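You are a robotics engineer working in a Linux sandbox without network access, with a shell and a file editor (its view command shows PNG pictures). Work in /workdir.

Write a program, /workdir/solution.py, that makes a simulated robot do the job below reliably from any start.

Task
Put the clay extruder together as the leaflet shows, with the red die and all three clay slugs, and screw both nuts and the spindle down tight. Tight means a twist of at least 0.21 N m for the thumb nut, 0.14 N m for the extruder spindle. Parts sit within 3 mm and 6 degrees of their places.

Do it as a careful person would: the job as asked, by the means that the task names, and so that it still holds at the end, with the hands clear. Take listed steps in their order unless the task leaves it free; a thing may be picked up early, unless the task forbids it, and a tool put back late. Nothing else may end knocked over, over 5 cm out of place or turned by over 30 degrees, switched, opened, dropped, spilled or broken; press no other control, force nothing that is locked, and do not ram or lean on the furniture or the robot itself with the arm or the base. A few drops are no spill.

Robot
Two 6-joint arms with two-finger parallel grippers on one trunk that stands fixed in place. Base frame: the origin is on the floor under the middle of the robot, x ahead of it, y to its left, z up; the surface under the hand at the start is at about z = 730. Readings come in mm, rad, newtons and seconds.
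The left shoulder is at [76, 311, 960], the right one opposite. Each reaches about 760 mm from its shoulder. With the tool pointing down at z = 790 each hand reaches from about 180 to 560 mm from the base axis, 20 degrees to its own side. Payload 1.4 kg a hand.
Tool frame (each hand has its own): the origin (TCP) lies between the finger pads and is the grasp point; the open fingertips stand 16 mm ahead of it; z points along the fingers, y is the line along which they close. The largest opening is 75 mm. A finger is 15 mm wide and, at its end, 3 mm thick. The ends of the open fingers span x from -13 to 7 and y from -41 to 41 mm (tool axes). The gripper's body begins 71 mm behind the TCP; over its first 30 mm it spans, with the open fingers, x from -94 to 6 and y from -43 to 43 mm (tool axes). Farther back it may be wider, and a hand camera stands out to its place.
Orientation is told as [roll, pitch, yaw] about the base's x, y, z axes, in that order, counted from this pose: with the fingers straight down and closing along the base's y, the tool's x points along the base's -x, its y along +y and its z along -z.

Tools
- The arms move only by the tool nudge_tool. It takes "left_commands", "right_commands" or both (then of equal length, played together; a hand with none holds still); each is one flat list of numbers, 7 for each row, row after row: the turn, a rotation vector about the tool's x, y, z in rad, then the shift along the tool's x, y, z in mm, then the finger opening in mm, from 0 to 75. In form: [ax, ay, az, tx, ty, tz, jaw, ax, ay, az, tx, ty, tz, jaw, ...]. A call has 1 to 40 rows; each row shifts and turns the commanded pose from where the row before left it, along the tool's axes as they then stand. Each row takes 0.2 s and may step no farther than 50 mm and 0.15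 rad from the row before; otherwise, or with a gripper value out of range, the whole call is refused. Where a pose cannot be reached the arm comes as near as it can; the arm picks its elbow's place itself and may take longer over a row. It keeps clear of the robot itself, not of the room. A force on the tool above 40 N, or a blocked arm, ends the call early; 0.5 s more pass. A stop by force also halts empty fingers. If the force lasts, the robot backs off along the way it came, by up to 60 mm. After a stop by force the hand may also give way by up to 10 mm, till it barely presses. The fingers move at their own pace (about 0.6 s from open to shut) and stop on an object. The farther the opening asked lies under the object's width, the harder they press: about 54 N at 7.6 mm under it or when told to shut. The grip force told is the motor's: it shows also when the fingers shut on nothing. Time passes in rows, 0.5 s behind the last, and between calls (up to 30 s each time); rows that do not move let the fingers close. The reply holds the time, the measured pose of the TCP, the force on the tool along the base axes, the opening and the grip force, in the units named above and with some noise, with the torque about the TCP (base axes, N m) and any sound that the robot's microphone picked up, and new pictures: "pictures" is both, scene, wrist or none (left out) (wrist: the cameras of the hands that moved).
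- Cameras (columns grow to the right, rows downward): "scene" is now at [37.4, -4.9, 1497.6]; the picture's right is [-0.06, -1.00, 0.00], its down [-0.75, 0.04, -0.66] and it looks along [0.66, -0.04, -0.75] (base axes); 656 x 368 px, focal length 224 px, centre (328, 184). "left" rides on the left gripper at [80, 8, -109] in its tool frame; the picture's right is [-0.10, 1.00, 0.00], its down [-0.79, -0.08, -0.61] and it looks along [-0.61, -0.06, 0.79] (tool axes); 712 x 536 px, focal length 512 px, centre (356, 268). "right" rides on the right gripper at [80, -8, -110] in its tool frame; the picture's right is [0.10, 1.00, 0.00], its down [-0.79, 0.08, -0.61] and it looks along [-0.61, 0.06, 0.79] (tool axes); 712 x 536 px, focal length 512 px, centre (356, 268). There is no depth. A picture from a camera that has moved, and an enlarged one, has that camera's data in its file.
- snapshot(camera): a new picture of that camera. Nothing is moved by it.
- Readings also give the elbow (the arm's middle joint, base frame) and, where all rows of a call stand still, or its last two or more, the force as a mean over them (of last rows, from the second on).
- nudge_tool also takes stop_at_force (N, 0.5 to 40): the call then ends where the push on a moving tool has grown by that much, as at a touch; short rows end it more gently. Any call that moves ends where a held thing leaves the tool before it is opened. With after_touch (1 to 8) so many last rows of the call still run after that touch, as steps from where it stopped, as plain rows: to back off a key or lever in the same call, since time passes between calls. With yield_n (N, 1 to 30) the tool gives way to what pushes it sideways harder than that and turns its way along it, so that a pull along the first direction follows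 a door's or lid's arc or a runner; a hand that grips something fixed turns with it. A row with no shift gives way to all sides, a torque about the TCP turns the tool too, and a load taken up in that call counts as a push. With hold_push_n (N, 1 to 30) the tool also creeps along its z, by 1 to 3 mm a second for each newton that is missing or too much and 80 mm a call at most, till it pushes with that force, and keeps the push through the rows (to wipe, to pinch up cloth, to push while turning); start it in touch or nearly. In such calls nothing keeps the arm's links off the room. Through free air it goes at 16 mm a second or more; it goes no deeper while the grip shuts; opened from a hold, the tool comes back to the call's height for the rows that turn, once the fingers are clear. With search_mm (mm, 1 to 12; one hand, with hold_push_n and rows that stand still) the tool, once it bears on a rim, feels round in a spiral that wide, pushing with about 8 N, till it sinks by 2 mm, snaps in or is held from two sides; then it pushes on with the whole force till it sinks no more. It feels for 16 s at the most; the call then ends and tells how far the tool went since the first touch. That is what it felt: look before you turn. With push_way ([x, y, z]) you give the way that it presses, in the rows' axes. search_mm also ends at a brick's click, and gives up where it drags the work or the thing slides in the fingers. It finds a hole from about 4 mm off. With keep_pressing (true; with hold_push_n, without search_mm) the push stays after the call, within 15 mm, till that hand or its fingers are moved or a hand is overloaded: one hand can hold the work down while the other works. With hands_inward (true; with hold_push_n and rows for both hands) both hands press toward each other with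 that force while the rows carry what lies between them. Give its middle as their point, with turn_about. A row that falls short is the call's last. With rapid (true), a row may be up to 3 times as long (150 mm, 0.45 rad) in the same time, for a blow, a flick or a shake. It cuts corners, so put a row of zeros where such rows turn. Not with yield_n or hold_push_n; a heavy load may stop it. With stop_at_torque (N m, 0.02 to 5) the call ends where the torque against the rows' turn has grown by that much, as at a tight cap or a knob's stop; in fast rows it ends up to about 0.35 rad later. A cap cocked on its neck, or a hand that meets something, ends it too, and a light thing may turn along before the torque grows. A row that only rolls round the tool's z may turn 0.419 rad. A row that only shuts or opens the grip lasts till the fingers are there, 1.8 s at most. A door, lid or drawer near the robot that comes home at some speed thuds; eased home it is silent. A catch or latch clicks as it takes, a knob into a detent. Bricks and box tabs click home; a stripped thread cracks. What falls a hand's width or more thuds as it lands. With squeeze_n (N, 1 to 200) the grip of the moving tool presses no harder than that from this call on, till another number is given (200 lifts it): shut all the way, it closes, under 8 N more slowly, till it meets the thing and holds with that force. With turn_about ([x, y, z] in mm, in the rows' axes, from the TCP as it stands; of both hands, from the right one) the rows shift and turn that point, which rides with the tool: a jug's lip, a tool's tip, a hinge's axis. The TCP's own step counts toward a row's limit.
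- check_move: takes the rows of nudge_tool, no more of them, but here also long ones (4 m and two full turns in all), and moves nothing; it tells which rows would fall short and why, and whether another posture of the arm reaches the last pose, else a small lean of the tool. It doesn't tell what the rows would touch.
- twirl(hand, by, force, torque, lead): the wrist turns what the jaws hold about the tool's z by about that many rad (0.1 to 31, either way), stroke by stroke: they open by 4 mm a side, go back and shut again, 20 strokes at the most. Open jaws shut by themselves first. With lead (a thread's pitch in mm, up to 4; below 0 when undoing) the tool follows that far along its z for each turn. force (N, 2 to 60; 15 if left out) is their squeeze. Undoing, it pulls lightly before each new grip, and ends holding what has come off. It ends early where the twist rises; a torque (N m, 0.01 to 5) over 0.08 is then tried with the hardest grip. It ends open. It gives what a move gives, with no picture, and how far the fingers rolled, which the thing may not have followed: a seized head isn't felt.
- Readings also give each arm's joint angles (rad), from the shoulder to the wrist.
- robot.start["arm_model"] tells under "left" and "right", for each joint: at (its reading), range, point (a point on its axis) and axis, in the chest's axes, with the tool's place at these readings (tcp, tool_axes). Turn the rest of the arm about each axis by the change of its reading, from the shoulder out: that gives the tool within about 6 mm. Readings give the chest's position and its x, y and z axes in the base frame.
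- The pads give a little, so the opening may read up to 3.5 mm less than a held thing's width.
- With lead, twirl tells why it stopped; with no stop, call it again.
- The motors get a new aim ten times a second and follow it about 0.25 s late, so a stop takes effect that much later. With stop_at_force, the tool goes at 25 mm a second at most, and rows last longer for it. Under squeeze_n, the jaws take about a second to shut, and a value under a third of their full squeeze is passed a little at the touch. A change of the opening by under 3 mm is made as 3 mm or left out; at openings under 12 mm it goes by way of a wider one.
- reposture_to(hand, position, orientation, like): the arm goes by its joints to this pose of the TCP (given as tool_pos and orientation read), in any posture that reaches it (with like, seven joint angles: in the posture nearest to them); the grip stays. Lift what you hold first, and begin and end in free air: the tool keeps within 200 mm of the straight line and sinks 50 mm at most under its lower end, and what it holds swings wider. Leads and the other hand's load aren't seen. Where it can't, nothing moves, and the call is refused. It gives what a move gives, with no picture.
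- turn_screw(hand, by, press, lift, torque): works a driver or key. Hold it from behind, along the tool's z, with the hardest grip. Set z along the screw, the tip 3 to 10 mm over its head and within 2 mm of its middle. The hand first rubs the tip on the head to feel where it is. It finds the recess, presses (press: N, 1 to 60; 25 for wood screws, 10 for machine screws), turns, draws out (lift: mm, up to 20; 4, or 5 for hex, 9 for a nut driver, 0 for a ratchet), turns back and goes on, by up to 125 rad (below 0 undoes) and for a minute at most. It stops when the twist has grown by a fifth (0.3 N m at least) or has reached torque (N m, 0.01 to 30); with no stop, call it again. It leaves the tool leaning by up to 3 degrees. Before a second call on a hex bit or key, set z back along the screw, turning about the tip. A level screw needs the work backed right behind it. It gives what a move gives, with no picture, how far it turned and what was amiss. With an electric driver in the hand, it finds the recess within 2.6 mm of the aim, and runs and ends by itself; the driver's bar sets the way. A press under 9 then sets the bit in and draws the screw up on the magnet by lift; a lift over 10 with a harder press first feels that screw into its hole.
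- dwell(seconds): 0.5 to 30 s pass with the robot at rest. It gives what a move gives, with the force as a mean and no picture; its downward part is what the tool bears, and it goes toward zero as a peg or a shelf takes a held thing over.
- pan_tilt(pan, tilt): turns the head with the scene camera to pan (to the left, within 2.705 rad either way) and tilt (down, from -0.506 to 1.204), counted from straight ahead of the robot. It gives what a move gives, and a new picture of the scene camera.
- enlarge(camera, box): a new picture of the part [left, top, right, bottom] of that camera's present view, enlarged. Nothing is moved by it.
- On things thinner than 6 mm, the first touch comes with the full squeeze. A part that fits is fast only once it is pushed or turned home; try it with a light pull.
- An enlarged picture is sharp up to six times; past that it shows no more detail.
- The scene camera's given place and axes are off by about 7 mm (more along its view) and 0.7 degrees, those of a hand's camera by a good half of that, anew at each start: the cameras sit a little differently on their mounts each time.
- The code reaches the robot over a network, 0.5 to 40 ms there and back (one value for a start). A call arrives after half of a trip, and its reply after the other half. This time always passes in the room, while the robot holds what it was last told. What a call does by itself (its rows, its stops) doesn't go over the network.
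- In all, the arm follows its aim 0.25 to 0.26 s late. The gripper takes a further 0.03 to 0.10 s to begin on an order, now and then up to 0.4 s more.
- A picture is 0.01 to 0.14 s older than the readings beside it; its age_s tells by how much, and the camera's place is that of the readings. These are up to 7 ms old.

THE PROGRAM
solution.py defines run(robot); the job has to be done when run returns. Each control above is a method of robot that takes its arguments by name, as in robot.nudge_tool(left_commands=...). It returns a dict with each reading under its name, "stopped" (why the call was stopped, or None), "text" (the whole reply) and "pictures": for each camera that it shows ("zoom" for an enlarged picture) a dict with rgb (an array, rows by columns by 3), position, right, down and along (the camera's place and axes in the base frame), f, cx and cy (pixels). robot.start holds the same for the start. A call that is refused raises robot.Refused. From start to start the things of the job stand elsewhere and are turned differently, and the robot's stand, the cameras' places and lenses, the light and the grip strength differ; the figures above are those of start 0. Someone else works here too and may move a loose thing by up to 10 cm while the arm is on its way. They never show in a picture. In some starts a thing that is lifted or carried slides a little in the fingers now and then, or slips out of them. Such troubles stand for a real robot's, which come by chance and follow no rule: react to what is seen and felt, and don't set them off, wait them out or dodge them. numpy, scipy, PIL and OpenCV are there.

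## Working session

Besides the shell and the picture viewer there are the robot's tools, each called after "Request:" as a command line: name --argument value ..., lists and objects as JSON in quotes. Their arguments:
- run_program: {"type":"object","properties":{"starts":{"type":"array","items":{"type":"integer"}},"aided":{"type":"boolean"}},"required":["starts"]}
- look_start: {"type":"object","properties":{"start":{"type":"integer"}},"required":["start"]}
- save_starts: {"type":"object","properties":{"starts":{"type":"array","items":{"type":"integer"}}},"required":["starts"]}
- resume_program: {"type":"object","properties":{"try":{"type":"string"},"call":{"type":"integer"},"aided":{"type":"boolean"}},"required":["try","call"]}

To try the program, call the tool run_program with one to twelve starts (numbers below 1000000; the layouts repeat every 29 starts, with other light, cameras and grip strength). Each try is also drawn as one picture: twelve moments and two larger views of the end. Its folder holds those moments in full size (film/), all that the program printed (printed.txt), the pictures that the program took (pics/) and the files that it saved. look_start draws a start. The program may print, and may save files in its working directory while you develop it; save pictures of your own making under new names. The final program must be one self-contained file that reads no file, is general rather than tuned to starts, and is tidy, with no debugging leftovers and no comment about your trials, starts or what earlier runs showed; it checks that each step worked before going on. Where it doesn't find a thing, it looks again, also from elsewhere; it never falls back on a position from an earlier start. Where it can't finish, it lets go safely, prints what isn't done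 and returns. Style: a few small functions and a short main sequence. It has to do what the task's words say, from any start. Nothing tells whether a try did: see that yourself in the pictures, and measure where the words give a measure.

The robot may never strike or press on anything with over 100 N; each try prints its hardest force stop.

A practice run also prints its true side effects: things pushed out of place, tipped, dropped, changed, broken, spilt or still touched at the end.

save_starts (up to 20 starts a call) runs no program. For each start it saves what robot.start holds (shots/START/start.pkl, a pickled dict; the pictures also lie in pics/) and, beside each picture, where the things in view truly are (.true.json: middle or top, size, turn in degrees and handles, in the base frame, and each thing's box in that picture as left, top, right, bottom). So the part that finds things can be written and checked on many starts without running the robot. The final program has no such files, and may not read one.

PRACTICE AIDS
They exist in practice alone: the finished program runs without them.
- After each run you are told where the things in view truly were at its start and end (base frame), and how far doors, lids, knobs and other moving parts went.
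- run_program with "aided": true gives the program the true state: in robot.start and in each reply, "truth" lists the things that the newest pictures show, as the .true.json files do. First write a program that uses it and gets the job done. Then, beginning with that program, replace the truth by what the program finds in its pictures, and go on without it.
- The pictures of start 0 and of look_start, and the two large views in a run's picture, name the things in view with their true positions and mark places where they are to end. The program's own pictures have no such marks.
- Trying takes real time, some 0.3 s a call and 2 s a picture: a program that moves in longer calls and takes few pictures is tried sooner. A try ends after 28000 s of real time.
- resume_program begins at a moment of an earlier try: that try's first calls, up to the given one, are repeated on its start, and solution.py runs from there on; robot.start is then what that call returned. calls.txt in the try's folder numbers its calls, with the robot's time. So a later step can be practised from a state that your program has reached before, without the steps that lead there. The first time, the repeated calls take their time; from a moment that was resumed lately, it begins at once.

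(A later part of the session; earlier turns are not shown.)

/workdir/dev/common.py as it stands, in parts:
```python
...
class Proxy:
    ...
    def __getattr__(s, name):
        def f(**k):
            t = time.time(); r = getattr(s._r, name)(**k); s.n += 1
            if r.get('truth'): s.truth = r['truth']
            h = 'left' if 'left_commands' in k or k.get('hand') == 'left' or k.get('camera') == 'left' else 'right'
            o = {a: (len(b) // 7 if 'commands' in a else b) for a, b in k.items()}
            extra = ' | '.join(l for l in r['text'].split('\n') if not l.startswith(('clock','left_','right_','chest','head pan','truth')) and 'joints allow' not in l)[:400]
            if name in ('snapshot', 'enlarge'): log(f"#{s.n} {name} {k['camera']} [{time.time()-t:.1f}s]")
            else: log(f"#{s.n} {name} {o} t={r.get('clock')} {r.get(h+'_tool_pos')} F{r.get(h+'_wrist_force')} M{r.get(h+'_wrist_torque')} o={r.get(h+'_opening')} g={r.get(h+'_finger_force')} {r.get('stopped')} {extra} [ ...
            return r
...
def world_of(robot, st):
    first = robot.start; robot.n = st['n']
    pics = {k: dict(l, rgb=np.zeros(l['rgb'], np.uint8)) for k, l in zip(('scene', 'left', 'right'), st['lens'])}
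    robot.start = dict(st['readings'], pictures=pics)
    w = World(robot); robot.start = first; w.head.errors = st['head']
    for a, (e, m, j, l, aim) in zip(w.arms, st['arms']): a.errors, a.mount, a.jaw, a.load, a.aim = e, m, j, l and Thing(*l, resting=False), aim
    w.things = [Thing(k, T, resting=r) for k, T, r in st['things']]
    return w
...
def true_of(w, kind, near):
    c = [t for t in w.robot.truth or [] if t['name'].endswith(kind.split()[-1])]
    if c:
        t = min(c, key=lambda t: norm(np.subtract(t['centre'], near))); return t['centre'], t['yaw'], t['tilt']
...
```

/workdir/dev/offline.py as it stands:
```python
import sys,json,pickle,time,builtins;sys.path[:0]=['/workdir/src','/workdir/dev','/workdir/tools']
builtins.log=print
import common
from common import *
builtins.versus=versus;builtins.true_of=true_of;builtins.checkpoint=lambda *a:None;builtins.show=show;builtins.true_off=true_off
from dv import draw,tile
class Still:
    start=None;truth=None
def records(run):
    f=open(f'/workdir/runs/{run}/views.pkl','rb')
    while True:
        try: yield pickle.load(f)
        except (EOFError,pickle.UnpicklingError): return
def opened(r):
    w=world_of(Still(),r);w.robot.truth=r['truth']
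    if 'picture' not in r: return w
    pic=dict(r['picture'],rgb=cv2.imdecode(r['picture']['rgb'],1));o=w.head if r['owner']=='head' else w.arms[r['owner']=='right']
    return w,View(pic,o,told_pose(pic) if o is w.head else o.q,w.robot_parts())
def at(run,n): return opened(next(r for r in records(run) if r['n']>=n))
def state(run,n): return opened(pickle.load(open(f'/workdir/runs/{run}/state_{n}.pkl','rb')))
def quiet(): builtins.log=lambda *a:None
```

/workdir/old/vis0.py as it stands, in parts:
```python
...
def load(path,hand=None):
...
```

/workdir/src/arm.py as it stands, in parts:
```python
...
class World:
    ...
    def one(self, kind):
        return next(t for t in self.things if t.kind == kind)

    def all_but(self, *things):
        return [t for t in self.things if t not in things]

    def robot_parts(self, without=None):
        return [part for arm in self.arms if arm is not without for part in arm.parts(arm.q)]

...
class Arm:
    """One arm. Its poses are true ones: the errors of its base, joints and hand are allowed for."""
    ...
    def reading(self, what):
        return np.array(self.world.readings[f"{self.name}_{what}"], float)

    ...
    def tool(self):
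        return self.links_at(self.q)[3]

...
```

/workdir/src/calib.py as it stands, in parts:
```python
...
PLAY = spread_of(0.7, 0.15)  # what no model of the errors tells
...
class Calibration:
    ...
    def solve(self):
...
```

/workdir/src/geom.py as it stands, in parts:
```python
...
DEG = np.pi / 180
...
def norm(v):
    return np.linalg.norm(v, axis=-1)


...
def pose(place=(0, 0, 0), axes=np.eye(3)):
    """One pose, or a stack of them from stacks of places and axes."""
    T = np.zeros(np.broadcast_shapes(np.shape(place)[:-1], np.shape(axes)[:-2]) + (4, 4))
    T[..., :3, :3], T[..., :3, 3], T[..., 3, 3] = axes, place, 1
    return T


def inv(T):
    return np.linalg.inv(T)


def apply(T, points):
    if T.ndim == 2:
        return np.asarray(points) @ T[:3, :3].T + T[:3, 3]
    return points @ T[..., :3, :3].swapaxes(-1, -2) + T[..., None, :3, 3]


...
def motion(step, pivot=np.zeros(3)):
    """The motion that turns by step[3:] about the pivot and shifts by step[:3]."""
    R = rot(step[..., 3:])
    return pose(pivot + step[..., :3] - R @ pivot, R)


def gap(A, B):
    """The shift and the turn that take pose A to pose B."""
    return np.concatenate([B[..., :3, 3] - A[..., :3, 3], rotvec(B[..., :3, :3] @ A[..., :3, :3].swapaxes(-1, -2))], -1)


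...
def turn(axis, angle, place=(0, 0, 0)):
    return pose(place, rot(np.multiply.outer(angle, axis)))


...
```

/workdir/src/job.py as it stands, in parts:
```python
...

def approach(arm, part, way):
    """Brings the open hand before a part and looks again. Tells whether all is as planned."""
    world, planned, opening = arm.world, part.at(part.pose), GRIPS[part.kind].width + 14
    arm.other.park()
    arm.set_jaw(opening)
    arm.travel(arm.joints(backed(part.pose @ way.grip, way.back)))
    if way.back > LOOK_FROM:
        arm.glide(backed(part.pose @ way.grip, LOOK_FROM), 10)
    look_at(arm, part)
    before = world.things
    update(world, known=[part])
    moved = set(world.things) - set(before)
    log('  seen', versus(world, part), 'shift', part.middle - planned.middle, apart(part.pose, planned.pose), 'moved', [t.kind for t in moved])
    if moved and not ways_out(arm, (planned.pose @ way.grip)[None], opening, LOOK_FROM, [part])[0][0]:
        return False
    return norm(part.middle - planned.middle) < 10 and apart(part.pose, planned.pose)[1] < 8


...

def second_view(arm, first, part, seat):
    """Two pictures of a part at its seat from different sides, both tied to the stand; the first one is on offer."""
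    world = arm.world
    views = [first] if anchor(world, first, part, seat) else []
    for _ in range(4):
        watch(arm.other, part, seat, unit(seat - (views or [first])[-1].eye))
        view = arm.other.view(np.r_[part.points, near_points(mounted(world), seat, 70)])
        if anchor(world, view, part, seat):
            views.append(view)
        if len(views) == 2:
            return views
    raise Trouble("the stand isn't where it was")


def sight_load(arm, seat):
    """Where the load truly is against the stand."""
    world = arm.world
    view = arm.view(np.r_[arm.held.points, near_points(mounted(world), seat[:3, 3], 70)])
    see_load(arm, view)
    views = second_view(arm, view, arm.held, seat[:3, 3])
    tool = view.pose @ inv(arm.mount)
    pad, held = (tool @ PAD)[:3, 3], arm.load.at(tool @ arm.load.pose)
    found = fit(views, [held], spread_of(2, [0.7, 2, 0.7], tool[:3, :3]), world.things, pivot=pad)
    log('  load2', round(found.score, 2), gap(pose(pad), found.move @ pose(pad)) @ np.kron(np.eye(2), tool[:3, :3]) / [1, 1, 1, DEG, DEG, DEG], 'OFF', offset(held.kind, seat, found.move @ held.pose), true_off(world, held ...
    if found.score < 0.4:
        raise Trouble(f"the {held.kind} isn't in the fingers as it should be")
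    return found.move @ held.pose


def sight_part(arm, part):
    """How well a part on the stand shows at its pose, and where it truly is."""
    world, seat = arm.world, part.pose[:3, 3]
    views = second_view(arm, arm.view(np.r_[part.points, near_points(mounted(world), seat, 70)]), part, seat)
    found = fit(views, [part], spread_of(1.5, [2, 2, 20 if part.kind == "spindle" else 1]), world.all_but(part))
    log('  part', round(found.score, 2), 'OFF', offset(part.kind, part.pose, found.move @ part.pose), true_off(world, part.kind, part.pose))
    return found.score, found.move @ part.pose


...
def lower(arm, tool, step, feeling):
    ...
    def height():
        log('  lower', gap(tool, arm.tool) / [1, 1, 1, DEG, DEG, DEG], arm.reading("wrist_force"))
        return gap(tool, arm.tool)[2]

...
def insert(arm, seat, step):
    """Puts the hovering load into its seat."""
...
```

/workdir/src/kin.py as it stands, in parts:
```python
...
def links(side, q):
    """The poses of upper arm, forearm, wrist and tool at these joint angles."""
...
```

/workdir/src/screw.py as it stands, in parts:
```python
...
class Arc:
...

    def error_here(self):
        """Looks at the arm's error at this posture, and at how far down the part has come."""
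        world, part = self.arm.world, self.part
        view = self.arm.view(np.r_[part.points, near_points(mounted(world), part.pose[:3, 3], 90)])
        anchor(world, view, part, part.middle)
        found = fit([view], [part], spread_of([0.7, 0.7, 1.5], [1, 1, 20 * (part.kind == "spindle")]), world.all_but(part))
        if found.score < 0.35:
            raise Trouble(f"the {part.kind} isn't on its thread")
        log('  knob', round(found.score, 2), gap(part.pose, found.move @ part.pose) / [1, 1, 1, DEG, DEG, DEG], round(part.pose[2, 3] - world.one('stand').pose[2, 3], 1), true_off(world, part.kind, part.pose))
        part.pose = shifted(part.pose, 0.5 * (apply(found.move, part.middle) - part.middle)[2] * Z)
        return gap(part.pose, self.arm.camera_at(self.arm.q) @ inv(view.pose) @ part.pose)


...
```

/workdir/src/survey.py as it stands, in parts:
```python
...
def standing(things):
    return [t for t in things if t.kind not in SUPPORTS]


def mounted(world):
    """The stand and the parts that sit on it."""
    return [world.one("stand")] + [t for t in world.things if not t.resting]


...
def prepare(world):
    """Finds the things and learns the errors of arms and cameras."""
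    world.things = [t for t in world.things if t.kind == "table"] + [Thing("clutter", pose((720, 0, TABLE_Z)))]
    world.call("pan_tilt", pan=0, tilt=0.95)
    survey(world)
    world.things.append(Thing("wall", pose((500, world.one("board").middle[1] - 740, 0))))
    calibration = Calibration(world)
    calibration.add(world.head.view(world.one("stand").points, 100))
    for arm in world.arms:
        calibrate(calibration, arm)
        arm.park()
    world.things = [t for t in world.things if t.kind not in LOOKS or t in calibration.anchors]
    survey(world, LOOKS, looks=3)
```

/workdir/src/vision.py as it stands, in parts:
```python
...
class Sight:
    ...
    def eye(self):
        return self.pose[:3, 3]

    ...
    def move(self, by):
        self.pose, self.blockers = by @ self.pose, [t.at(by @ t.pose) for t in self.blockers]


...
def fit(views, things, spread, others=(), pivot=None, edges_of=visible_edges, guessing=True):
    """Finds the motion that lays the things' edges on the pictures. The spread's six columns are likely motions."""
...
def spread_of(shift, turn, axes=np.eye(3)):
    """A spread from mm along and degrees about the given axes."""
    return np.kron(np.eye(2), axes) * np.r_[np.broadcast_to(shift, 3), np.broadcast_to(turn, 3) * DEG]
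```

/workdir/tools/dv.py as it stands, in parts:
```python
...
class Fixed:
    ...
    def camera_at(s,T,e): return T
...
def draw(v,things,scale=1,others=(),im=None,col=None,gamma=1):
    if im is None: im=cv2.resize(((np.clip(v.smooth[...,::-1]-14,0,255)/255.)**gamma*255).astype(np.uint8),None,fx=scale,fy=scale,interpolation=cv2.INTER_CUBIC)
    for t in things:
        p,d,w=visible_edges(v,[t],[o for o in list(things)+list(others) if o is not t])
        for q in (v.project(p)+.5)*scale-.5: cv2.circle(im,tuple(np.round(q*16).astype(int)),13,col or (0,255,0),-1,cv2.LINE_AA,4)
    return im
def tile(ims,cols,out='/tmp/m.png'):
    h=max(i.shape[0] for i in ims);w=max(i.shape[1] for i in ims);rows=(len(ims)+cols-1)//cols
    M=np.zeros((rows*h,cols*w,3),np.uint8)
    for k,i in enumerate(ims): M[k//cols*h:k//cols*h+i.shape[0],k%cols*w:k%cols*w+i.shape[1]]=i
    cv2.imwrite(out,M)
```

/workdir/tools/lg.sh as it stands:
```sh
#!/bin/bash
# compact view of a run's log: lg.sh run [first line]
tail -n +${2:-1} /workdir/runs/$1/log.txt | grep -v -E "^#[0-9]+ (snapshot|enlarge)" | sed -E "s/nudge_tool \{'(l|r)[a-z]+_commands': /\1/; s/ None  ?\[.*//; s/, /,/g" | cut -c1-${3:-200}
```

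View /tmp/m.png

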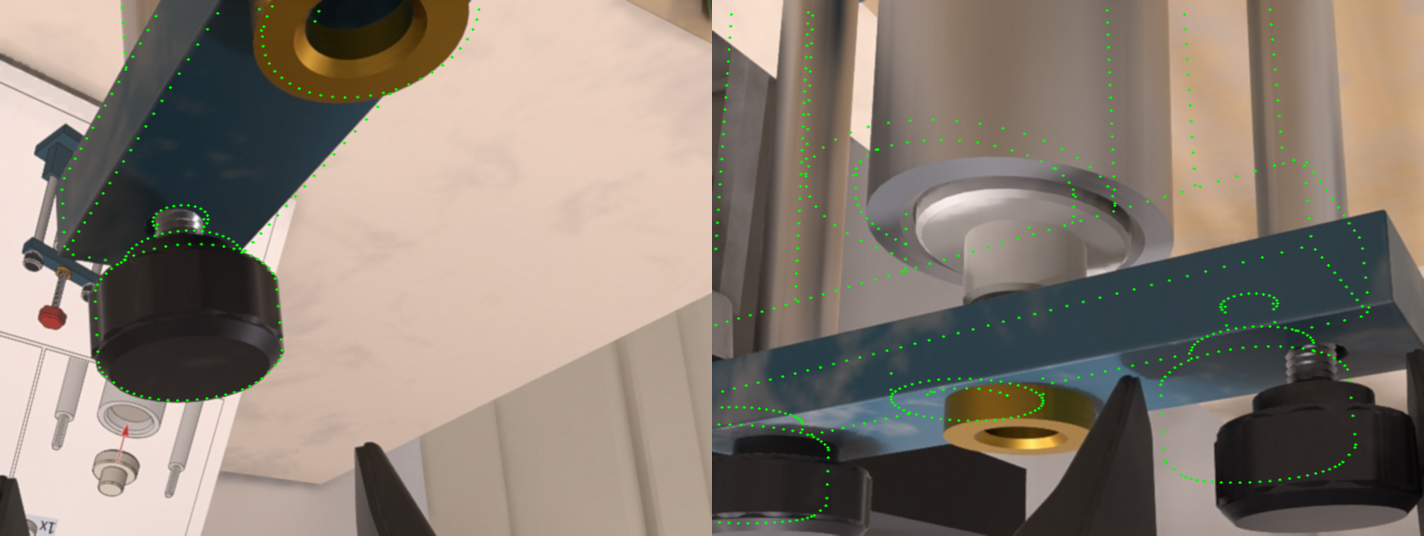

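```bash
cd /workdir && cat > /tmp/a.py <<'E'
import sys;sys.path.insert(0,'/workdir/dev')
from offline import *
for r in records('034_start11'):
    if r['n']==602: w0,v0=opened(r);st0=true_of(w0,'stand',np.zeros(3))
    if r['n'] in(605,615):
        w,v=opened(r);st=true_of(w,'stand',np.zeros(3));print(st0,st)
        mv=turn(Z,st[1]*DEG,st[0])@inv(turn(Z,st0[1]*DEG,st0[0]))
        g=w0.one('stand').middle-st0[0];mv=pose(g)@mv@pose(-g)
        grp=[t.at(mv@t.pose) for t in mounted(w0)]
        f=fit([v],grp,spread_of(4,1),pivot=grp[-1].middle);print(f.score,gap(pose(grp[-1].middle),f.move@pose(grp[-1].middle))/[1,1,1,DEG,DEG,DEG])
        print('nut in tool',apply(inv(w.arms[0].tool),apply(f.move,grp[-1].middle)))
E
OMP_NUM_THREADS=1 python /tmp/a.py; for s in 9 1; do echo == $s; tools/lg.sh 034_start$s | grep -B9 -m1 "TROUBLE the nut isn't on" | cut -c1-190; done; grep -h ARC runs/03[34]*/log.txt | cut -c1-18 | tr '\n' ';'
```

```text
([468.0, 87.0, 834.0], -173.0, 0) ([468.0, 87.0, 834.0], -173.0, 0)
0.7000512943326384 [ 8.62 -1.23  9.36 -0.58 -1.57 -0.23]
nut in tool [-4.58  5.92  3.68]
([468.0, 87.0, 834.0], -173.0, 0) ([477.0, 101.0, 834.0], 175.0, 0)
0.7653460135200243 [ 6.19 -3.58  6.82 -0.57 -0.44 -1.27]
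nut in tool [-0.48  6.45  8.4 ]
== 9
  knob 0.82 [-0.93 -0.38 -0.16  1.04 -0.53 -0.  ] 175.4 TRUE [-1.1 -0.1 -0.9] yaw 112.0 tilt 0 stand ([518.0,12.0,834.0],-93.0,0)
  errors [5.5  1.77 6.81 3.19 3.13 5.46 4.45 4.79 3.65]
#743 r1} t=1081.0 [531.5,-43.1,953.7] F[-11.2,-4.2,2.2] M[0.12,-0.41,0.08] o=43.0 g=4.3
#744 r1,'squeeze_n': 22} t=1082.5 [524.3,-44.7,946.9] F[-7.9,-3.8,-0.5] M[0.17,-0.51,0.01] o=28.6 g=17.7
#745 r19,'stop_at_torque': 0.2} t=1086.8 [514.3,-44.3,946.8] F[0.8,1.7,2.2] M[-0.05,0.04,-0.13] o=28.4 g=19.7 stopped in row 18 (right hand): the torque grew by the amount asked; the command
#746 r1} t=1087.7 [513.6,-43.7,945.7] F[1.0,1.2,-0.1] M[-0.02,-0.02,0.02] o=42.5 g=0.0
  STROKE 14 False 131.99999999999997
#747 r17} t=1091.7 [523.8,-43.6,950.5] F[-2.5,0.3,1.6] M[-0.07,-0.04,-0.02] o=42.5 g=0.0
  anchor right 0.26 [ 2.3   0.18 -2.94 -0.28  0.09 -0.22] [0.12 0.2  0.73]
TROUBLE the nut isn't on its thread
== 1
#910 l15} t=1225.2 [572.9,79.2,963.5] F[-1.0,0.9,0.0] M[0.0,-0.03,-0.03] o=41.9 g=0.0
  anchor left 0.89 [ 2.21  2.06  0.24 -0.08 -0.06  0.41] [0.07 0.14 0.76]
  knob 0.79 [-0.29 -0.45  0.16  0.01  0.06  0.  ] 181.6 TRUE [0.1 0.1 0. ] yaw 131.0 tilt 0 stand ([565.0,74.0,834.0],-35.0,0)
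#912 l10} t=1228.1 [608.0,50.7,935.8] F[-3.0,0.1,-0.1] M[-0.01,0.02,-0.04] o=41.9 g=0.0
#913 l5} t=1229.8 [611.8,52.8,936.8] F[-3.5,0.6,-1.6] M[0.0,0.0,0.03] o=41.9 g=0.1
  anchor left 0.82 [ 0.26  4.23 -0.3  -0.14  0.02  0.34] [0.05 0.11 0.28]
  knob 0.72 [-0.32 -0.48  0.06 -1.53 -0.09  0.  ] 181.7 TRUE [ 0.1  0.1 -0.1] yaw 131.0 tilt 0 stand ([565.0,74.0,834.0],-35.0,0)
#915 l7} t=1232.1 [607.6,49.0,934.6] F[2.4,-0.8,0.3] M[-0.03,0.0,-0.01] o=41.9 g=0.1
  anchor left 0.88 [0.99 1.11 0.83 0.16 0.1  0.18] [0.52 0.74 1.45]
TROUBLE the nut isn't on its thread
ARC right 40.0 144;ARC right 40.0 156;ARC left 40.0 144 ;ARC right 59.99999;ARC left 50.0 144 ;ARC left 59.999999;ARC left 59.999999;ARC left 59.999999;ARC left 59.999999;ARC left 59.999999;ARC left 59.999999;ARC left 20.0 216 ;ARC left 40.0 152 ;ARC left 40.0 152 ;ARC left 20.0 212 ;ARC left 80.0 144 ;ARC left 50.0 68 (;ARC right 70.0 116;ARC left 80.0 128 ;ARC left 20.0 164 ;ARC right 29.99999;ARC left 50.0 136 ;ARC right 40.0 152;ARC left 29.999999;ARC left 59.999999;ARC left 20.0 184 ;ARC left 20.0 212 ;ARC left 29.999999;ARC left 59.999999;ARC right 50.0 144;
```

```bash
cd /workdir && f(){ echo "== $1 $2"; tools/lg.sh 034_start$1 | grep -v -E "follow|watch|seed|  anchor|^#[0-9]+ [lr]1\} " | grep -B$3 -m1 "TROUBLE $2" | sed -E 's/ stand \(.*//; s/ M\[[^]]*\]//; s/load2 ([0-9.]+) \[[^]]*\]/load2 \1/' | cut -c1-150; }; f 13 "the slug doesn't go" 17; f 15 "the nut doesn't go" 15
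```

```text
== 13 the slug doesn't go
#303 l2} t=480.9 [562.2,-21.4,903.1] F[0.6,0.3,-0.5] o=37.0 g=4.7
  lower [-0.   -0.84  1.98 -0.02 -0.06  0.  ] [ 0.6  0.3 -0.5]
  load 0.74 [-0.22 -0.03  0.34 -0.01  0.5   0.01]
  load2 0.5 OFF [1.69 3.39 0.95] TRUE [ 2. -0.  2.] yaw 134.0 tilt 14
#307 l5} t=485.5 [562.4,-21.7,914.1] F[-0.1,0.5,-1.4] o=37.0 g=4.8
  load 0.87 [ 0.16  0.02 -0.08  0.15  0.06 -0.22]
  load2 0.67 OFF [ 0.97 12.87  0.6 ] TRUE [ 2. -0. 14.] yaw 134.0 tilt 14
#310 l2} t=488.7 [561.8,-20.7,912.6] F[1.9,-1.2,-0.4] o=37.0 g=4.2
  lower [ 0.1   0.19 11.42 -0.18  0.2   0.28] [ 1.9 -1.2 -0.4]
#311 l7} t=490.7 [561.3,-20.3,905.5] F[0.7,0.6,0.3] o=37.0 g=4.2
  lower [-0.43  0.7   4.35  0.05 -0.16 -0.15] [0.7 0.6 0.3]
  lower [-0.43  0.7   4.35  0.05 -0.16 -0.15] [0.7 0.6 0.3]
#312 l2} t=491.6 [561.8,-21.0,904.1] F[1.4,-1.3,0.5] o=37.0 g=4.6
  lower [ 0.07  0.02  2.96 -0.13 -0.23 -0.17] [ 1.4 -1.3  0.5]
  load 0.76 [-0.25  0.02 -0.03 -0.02 -2.15  0.04]
  load2 0.58 OFF [1.38 3.64 2.53] TRUE [1. 1. 3.] yaw 134.0 tilt 14
#316 l5} t=496.1 [561.9,-21.3,915.8] F[0.0,-0.1,-1.1] o=37.0 g=4.8
TROUBLE the slug doesn't go into its place
== 15 the nut doesn't go
  load2 0.77 OFF [4.37 7.57 1.02] TRUE [-1.  6.  3.] yaw -45.0 tilt 8
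#728 l2} t=1025.4 [419.6,62.7,960.6] F[2.4,-0.5,-0.1] o=28.5 g=29.2
#729 l3} t=1026.5 [419.1,61.7,957.4] F[2.0,0.8,2.3] o=28.5 g=29.5
  lower [ 0.36 -1.2   5.82 -0.16 -0.11  0.06] [2.  0.8 2.3]
  lower [ 0.76 -0.62  5.39 -0.5  -0.08  0.03] [1.8 0.3 2.3]
  lower [ 0.27 -1.32  5.5  -0.4  -0.16 -0.06] [1.1 0.2 2.9]
  lower [ 0.16 -1.32  5.3  -0.38 -0.05 -0.17] [1.9 0.4 3.2]
#733 l6} t=1030.4 [418.5,61.6,954.8] F[2.0,2.0,8.2] o=28.5 g=29.8
  lower [-0.2  -1.38  3.08 -1.53 -0.22  0.1 ] [2.  2.  8.2]
#734 l2,'hold_push_n': 5,'search_mm': 3,'push_way': [-0.4430518326433014,0.03405864974342729,0.8958488053064908]} t=1047.1 [419.4,64.1,955.2] F[1.6,-1
  lower [ 0.7   1.14  3.48 -1.59 -0.25  1.08] [ 1.6 -1.7  5.9]
  lower [ 0.7   1.14  3.48 -1.59 -0.25  1.08] [ 1.6 -1.7  5.9]
  load 0.8 [-1.16 -0.03  0.96  0.03 -1.62  0.02]
  load2 0.73 OFF [1.5  3.26 0.9 ] TRUE [-1.  0.  0.] yaw -43.0 tilt 0
#738 l3} t=1051.0 [419.5,64.7,956.4] F[-1.2,0.4,0.5] o=28.5 g=29.0
TROUBLE the nut doesn't go into its place
```

```bash
cd /workdir && cat > dev/vw.py <<'E'
"""vw.py run n n n ... : recorded views with the believed load/mounted things"""
import sys;sys.path.insert(0,'/workdir/dev')
from offline import *
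ims=[];args=sys.argv[1:]
for spec in args:
    run,ns=spec.split(':');ns=[int(n) for n in ns.split(',')]
    for r in records(run):
        if r['n']>max(ns): break
        if r['n'] in ns:
            w,v=opened(r);held=[a.held for a in w.arms if a.load]
            im=draw(v,held+([] if held else standing(w.things)),1,w.things if held else (),gamma=.7)
            s=min(370/im.shape[0],500/im.shape[1]) if r['owner']!='head' else 1000/im.shape[1];im=cv2.resize(im,None,fx=s,fy=s,interpolation=cv2.INTER_AREA)
            cv2.putText(im,f"{r['n']} {r['by']}",(4,16),0,.55,(0,255,255),1);ims.append(im)
tile(ims,3 if max(i.shape[1] for i in ims)<600 else 1)
E
OMP_NUM_THREADS=1 python dev/vw.py 034_start13:308,309,315 034_start15:735,736,737; tools/lg.sh 034_start13 | awk '/CHECKPOINT second slug/{f=1} f' | grep -E "FETCH|seen|held|load " | head -9 | cut -c1-150;  tools/lg.sh 034_start15 | awk '/CHECKPOINT second nut/{f=1} f' | grep -E "FETCH|seen|held|load|inspected" | sed -E 's/ stand \(.*//; s/load2 ([0-9.]+) \[[^]]*\]/load2 \1/' | head -22 | cut -c1-130
```

```text
FETCH slug [620.5 179.6 753. ] tilt 0 TRUE d[-3.5  2.6  0. ] tilt 0 left 0.96 55.0 pitch 55 roll 0 False
  seen slug [619.9 181.4 754.5] tilt 0 TRUE d[-4.1  4.4  1.5] tilt 0 shift [-0.53  1.72  1.47] [2.33 0.38] moved []
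  load 0.98 [-0.06 -0.01 -0.41 -0.04 -0.19  0.04]
  held slug [616.8 181.1 781.1] tilt 0 TRUE d[-4.2  3.1  2.1] tilt 0
  load 1.0 [-0.08  0.04  0.3   0.01  0.09 -0.02]
  load 0.74 [ 1.01 -0.05 -1.58 -0.02 -0.52  0.01]
  load 0.72 [-0.06  0.07 -0.33  0.02 -0.14 -0.01]
  load 0.7 [-0.01  0.   -0.01  0.02 -0.32 -0.02]
  load 0.82 [-0.69  0.04 -0.43 -0.06  1.4   0.1 ]
  inspected nut [300.3  99.8 743.2] tilt 19 TRUE d[ 3.3 -1.2  1.2] tilt 19
FETCH nut [300.3  99.8 743.2] tilt 19 TRUE d[ 3.3 -1.2  1.2] tilt 19 left 0.96 55.0 pitch -20 roll 0 False
  seen nut [297.7 101.6 745.3] tilt 25 TRUE d[0.7 0.6 3.3] tilt 19 shift [-2.67  1.81  2.14] [3.84 5.96] moved []
  load 0.72 [1.05 0.04 0.57 0.04 0.58 0.01]
  held nut [298.2  99.3 774.2] tilt 25 TRUE d[-0.8  0.3  3.2] tilt 19
  load 0.75 [ 0.28 -0.06 -0.39  0.03  0.09  0.  ]
  load 0.78 [-0.08  0.02  0.11  0.05  0.06  0.01]
  load2 0.69 OFF [ 1.16 10.43  0.89] TRUE [1. 2. 7.] yaw -49.0 tilt 6
  load 0.75 [ 0.04 -0.03 -0.08 -0.03 -0.63 -0.01]
  load2 0.67 OFF [2.49 4.25 1.54] TRUE [-0.  0.  1.] yaw -48.0 tilt 6
  load 0.77 [ 0.04  0.02 -0.02 -0.02 -0.45 -0.01]
  load2 0.68 OFF [2.32 9.57 0.54] TRUE [-2.  1.  7.] yaw -49.0 tilt 6
  load 0.75 [ 0.1   0.06 -0.05 -0.05 -0.97 -0.02]
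  load2 0.71 OFF [2.26 2.89 3.06] TRUE [-0.  0.  0.] yaw -47.0 tilt 0
  load 0.77 [ 0.37  0.07 -0.31 -0.03 -0.5  -0.01]
  load2 0.7 OFF [1.64 4.9  2.51] TRUE [-1.  0.  1.] yaw -47.0 tilt 0
  load 0.78 [-0.48  0.17  0.44  0.03  0.32  0.01]
  load2 0.68 OFF [15.73  4.94  3.53] TRUE [-12.  12.   4.] yaw -47.0 tilt 6
  load 0.8 [ 0.46 -0.06 -0.35  0.02 -0.76  0.01]
  load2 0.71 OFF [ 2.59 10.36  0.28] TRUE [-1.  5.  7.] yaw -47.0 tilt 3
  load 0.85 [-0.47 -0.2   0.7   0.03 -1.32  0.01]
  load2 0.73 OFF [ 2.24 -0.06  0.5 ] TRUE [-1.  0.  0.] yaw -47.0 tilt 0
```

View /tmp/m.png

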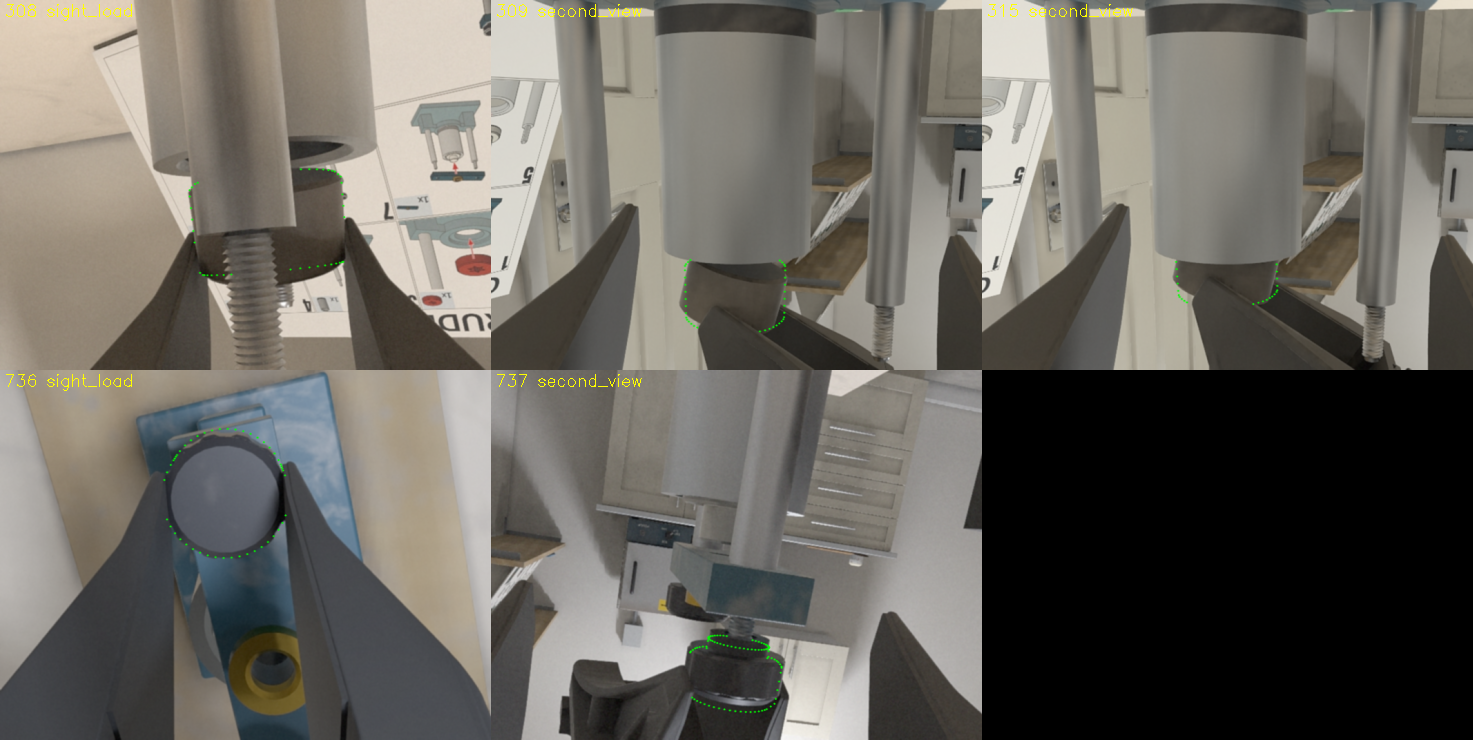

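```bash
cd /workdir && cat > dev/armdata.py <<'E'
import sys,glob;sys.path.insert(0,'/workdir/dev')
from offline import *
quiet()
for run in sys.argv[1:]:
    first=min(int(f.split('_')[-1][:-4]) for f in glob.glob(f'/workdir/runs/{run}/state_*'));w0=state(run,first);st0=true_of(w0,'stand',np.zeros(3));out=[];seen=[]
    for r in records(run):
        if r['owner']=='head' or r['by'] not in('calibrate','sight_load','second_view','sight_part','error_here','approach','look_at'): continue
        w=world_of(Still(),r);w.robot.truth=r['truth'];i=r['owner']=='right';a=w.arms[i]
        st=true_of(w,'stand',np.zeros(3))
        if st and (norm(np.subtract(st[0],st0[0]))>1.5 or abs(st[1]-st0[1])>1): continue
        if any(j==i and abs(a.q-q).max()<.06 for j,q in seen): continue
        seen.append((i,a.q));w,v=opened(r);a=w.arms[i]
        a.errors,a.mount=w0.arms[i].errors,w0.arms[i].mount;v.pose=a.camera_at(a.q);v.blockers=w.robot_parts()
        mv=w0.one('stand').pose@inv(w.one('stand').pose)
        if norm(gap(np.eye(4),mv)[3:])>1: mv=w0.one('stand').pose@turn(Z,np.pi)@inv(w.one('stand').pose)
        grp=[t.at(mv@t.pose) for t in mounted(w) if t.kind not in('nut','spindle')];others=w.all_but(*mounted(w))+[b.held for b in w.arms if b.load]+[t for t in mounted(w) if t.kind in('nut','spindle')]
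        piv=a.tool[:3,3]
        f=fit([v],grp,spread_of(4,1),others,pivot=piv)
        if f.score>.55: out.append(dict(arm=int(i),q=a.q,cam=inv(f.move)@v.pose,firm=f.firmness,piv=piv,by=r['by'],n=r['n'],score=f.score,load=a.load and a.load.kind,M=a.reading('wrist_torque'),F=a.reading('wrist_force')))
    pickle.dump((first,out),open(f'/tmp/arm_{run}.pkl','wb'));print(run,len(out),end='; ',flush=True)
E
export OMP_NUM_THREADS=1; time (python dev/armdata.py 033_start22 033_start2 034_start{11,9,4,15} & python dev/armdata.py 034_start{24,7,5,1,18,13,14} 033_start17; wait)
```

```text
033_start22 62; 034_start24 75; 033_start2 53; 034_start7 74; 034_start11 57; 034_start5 71; 034_start9 65; 034_start1 74; 034_start4 69; 034_start18 35; 034_start13 30; 034_start15 61; 034_start14 35; 033_start17 37; 
real	1m21.198s
user	2m24.209s
sys	0m4.863s
```

```bash
cd /workdir && cat > dev/armfit.py <<'E'
import sys,glob;sys.path.insert(0,'/workdir/dev')
from offline import *
def torques(side,q,hand=(-35,0,-100),mh=1.0):
    """gravity torque on each joint (N m)"""
    def height(q):
        u,f,w,t=links(side,q)
        return 1.0*apply(u,np.array([[0,0,130.]]))[...,0,2]+.9*apply(f,np.array([[130,0,40.]]))[...,0,2]+.45*apply(w,np.array([[0,0,-50.]]))[...,0,2]+mh*apply(t,np.array([hand],float))[...,0,2]
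    return -(height(q+1e-4*np.eye(6))-height(q))/1e-4*9.81e-3
D=[]
for f in sorted(glob.glob('/tmp/arm_0*.pkl')):
    run=f[9:-4];first,S=pickle.load(open(f,'rb'));w=state(run,first);rows=[]
    for s in S:
        a=w.arms[s['arm']];P=pose(s['piv'])
        C=a.camera_at(s['q'],np.zeros(18)+a.errors)
        r=gap(P,s['cam']@inv(C)@P)
        J=gap(P,a.camera_at(s['q'],a.errors+1e-3*np.eye(18))@inv(C)@P).T*1e3
        r=r+J@a.errors
        Js=-gap(P,motion(1e-3*np.diag([1,1,1,DEG,DEG,DEG]),w.one('stand').middle)@P).T*1e3*[3,3,1,.3,.3,1]
        firm=s['firm']@inv(np.eye(6)+PLAY**2@s['firm'])+1e-6*np.eye(6)
        rows.append(dict(s,r=r,J=J,Js=Js,W=np.linalg.cholesky((firm+firm.T)/2).T,side=a.side,Jq=J[:,6:12]/Arm.ERRORS[6:12]*DEG))
    D.append((run,rows))
def fitall(feat,prior,mean=None,train=None,verbose=False):
    """feat(s): 6 x k joint features (degrees per unit)"""
    res=[];coefs=[]
    for run,rows in D:
        k=len(prior);A=[];b=[]
        for s in rows:
            F=s['Jq']@feat(s) if k else np.zeros((6,0));M=np.zeros((6,2*(18+k)+6));o=s['arm']*(18+k)
            M[:,o:o+18]=s['J'];M[:,o+18:o+18+k]=F*prior;M[:,-6:]=s['Js'];A.append(M);b.append(s['r']-(F@mean if mean is not None else 0))
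        A,b,W=np.array(A),np.array(b),np.array([s['W'] for s in rows]);use=np.array([train is None or s['by'] in train for s in rows]);t=use*1.
        for _ in range(4):
            a=(W@A*t[:,None,None]).reshape(-1,A.shape[2]);y=((W@b[...,None])[...,0]*t[:,None]).ravel()
            x=np.linalg.solve(a.T@a+np.eye(a.shape[1]),a.T@y);e=b-A@x;c=norm((W@e[...,None])[...,0]);t=use*(1+c**2/20)**-.5
        for s,ei,ci,u in zip(rows,e,c,use):
            s['e']=ei
            if train is None or not u: res.append((norm(ei[:3]),ci))
        coefs+=[x[o+18:o+18+k]*prior+(mean if mean is not None else 0) for o in(0,18+k)]
    res=np.array(res);print('pos',np.percentile(res[:,0],[50,90,99]).round(2),'chi',np.percentile(res[:,1],[50,90,99]).round(2),end=' ')
    if k: print('\n   mean',np.mean(coefs,0).round(2),'\n   sd  ',np.std(coefs,0).round(2))
    else: print()
    return np.array(coefs)
if __name__=='__main__':
    for run,rows in D:
        for s in rows: s['tau']=torques(s['side'],s['q'])
    T=np.array([s['tau'] for _,rows in D for s in rows]);print(T.mean(0),T.std(0))
    print('base',end=' ');fitall(None,[]);print('base cal only',end=' ');fitall(None,[],train=['calibrate'])
    print('tau',end=' ');fitall(lambda s:np.diag(s['tau']-T.mean(0))[:,1:],np.array([.3,.5,1,1,2]))
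    print('sign',end=' ');fitall(lambda s:np.diag(np.tanh(s['tau']/.05))[:,3:],np.ones(3))
    print('scale',end=' ');fitall(lambda s:np.diag(s['q']-[0,.6,1.2,.6,1.57,0]),np.ones(6))
E
OMP_NUM_THREADS=1 python dev/armfit.py
```

```text
[ 0.    8.23  5.11  0.68  0.03 -0.  ] [0.   1.77 0.46 0.45 0.24 0.01]
base pos [1.34 2.83 6.67] chi [ 2.84  6.22 11.16] 
base cal only pos [2.03 3.7  9.14] chi [ 4.33  7.78 13.73] 
tau pos [1.25 2.76 5.75] chi [ 2.6   5.95 11.49] 
   mean [ 0.04  0.07  0.34  0.36 -0.07] 
   sd   [0.02 0.06 0.13 0.46 0.58]
sign pos [1.31 2.88 6.68] chi [ 2.81  5.99 11.22] 
   mean [0.17 0.01 0.03] 
   sd   [0.19 0.22 0.18]
scale pos [1.26 2.8  5.87] chi [ 2.67  6.07 11.38] 
   mean [-0.05 -0.08 -0.3  -0.36 -0.09 -0.01] 
   sd   [0.22 0.32 0.22 0.18 0.33 0.15]
```

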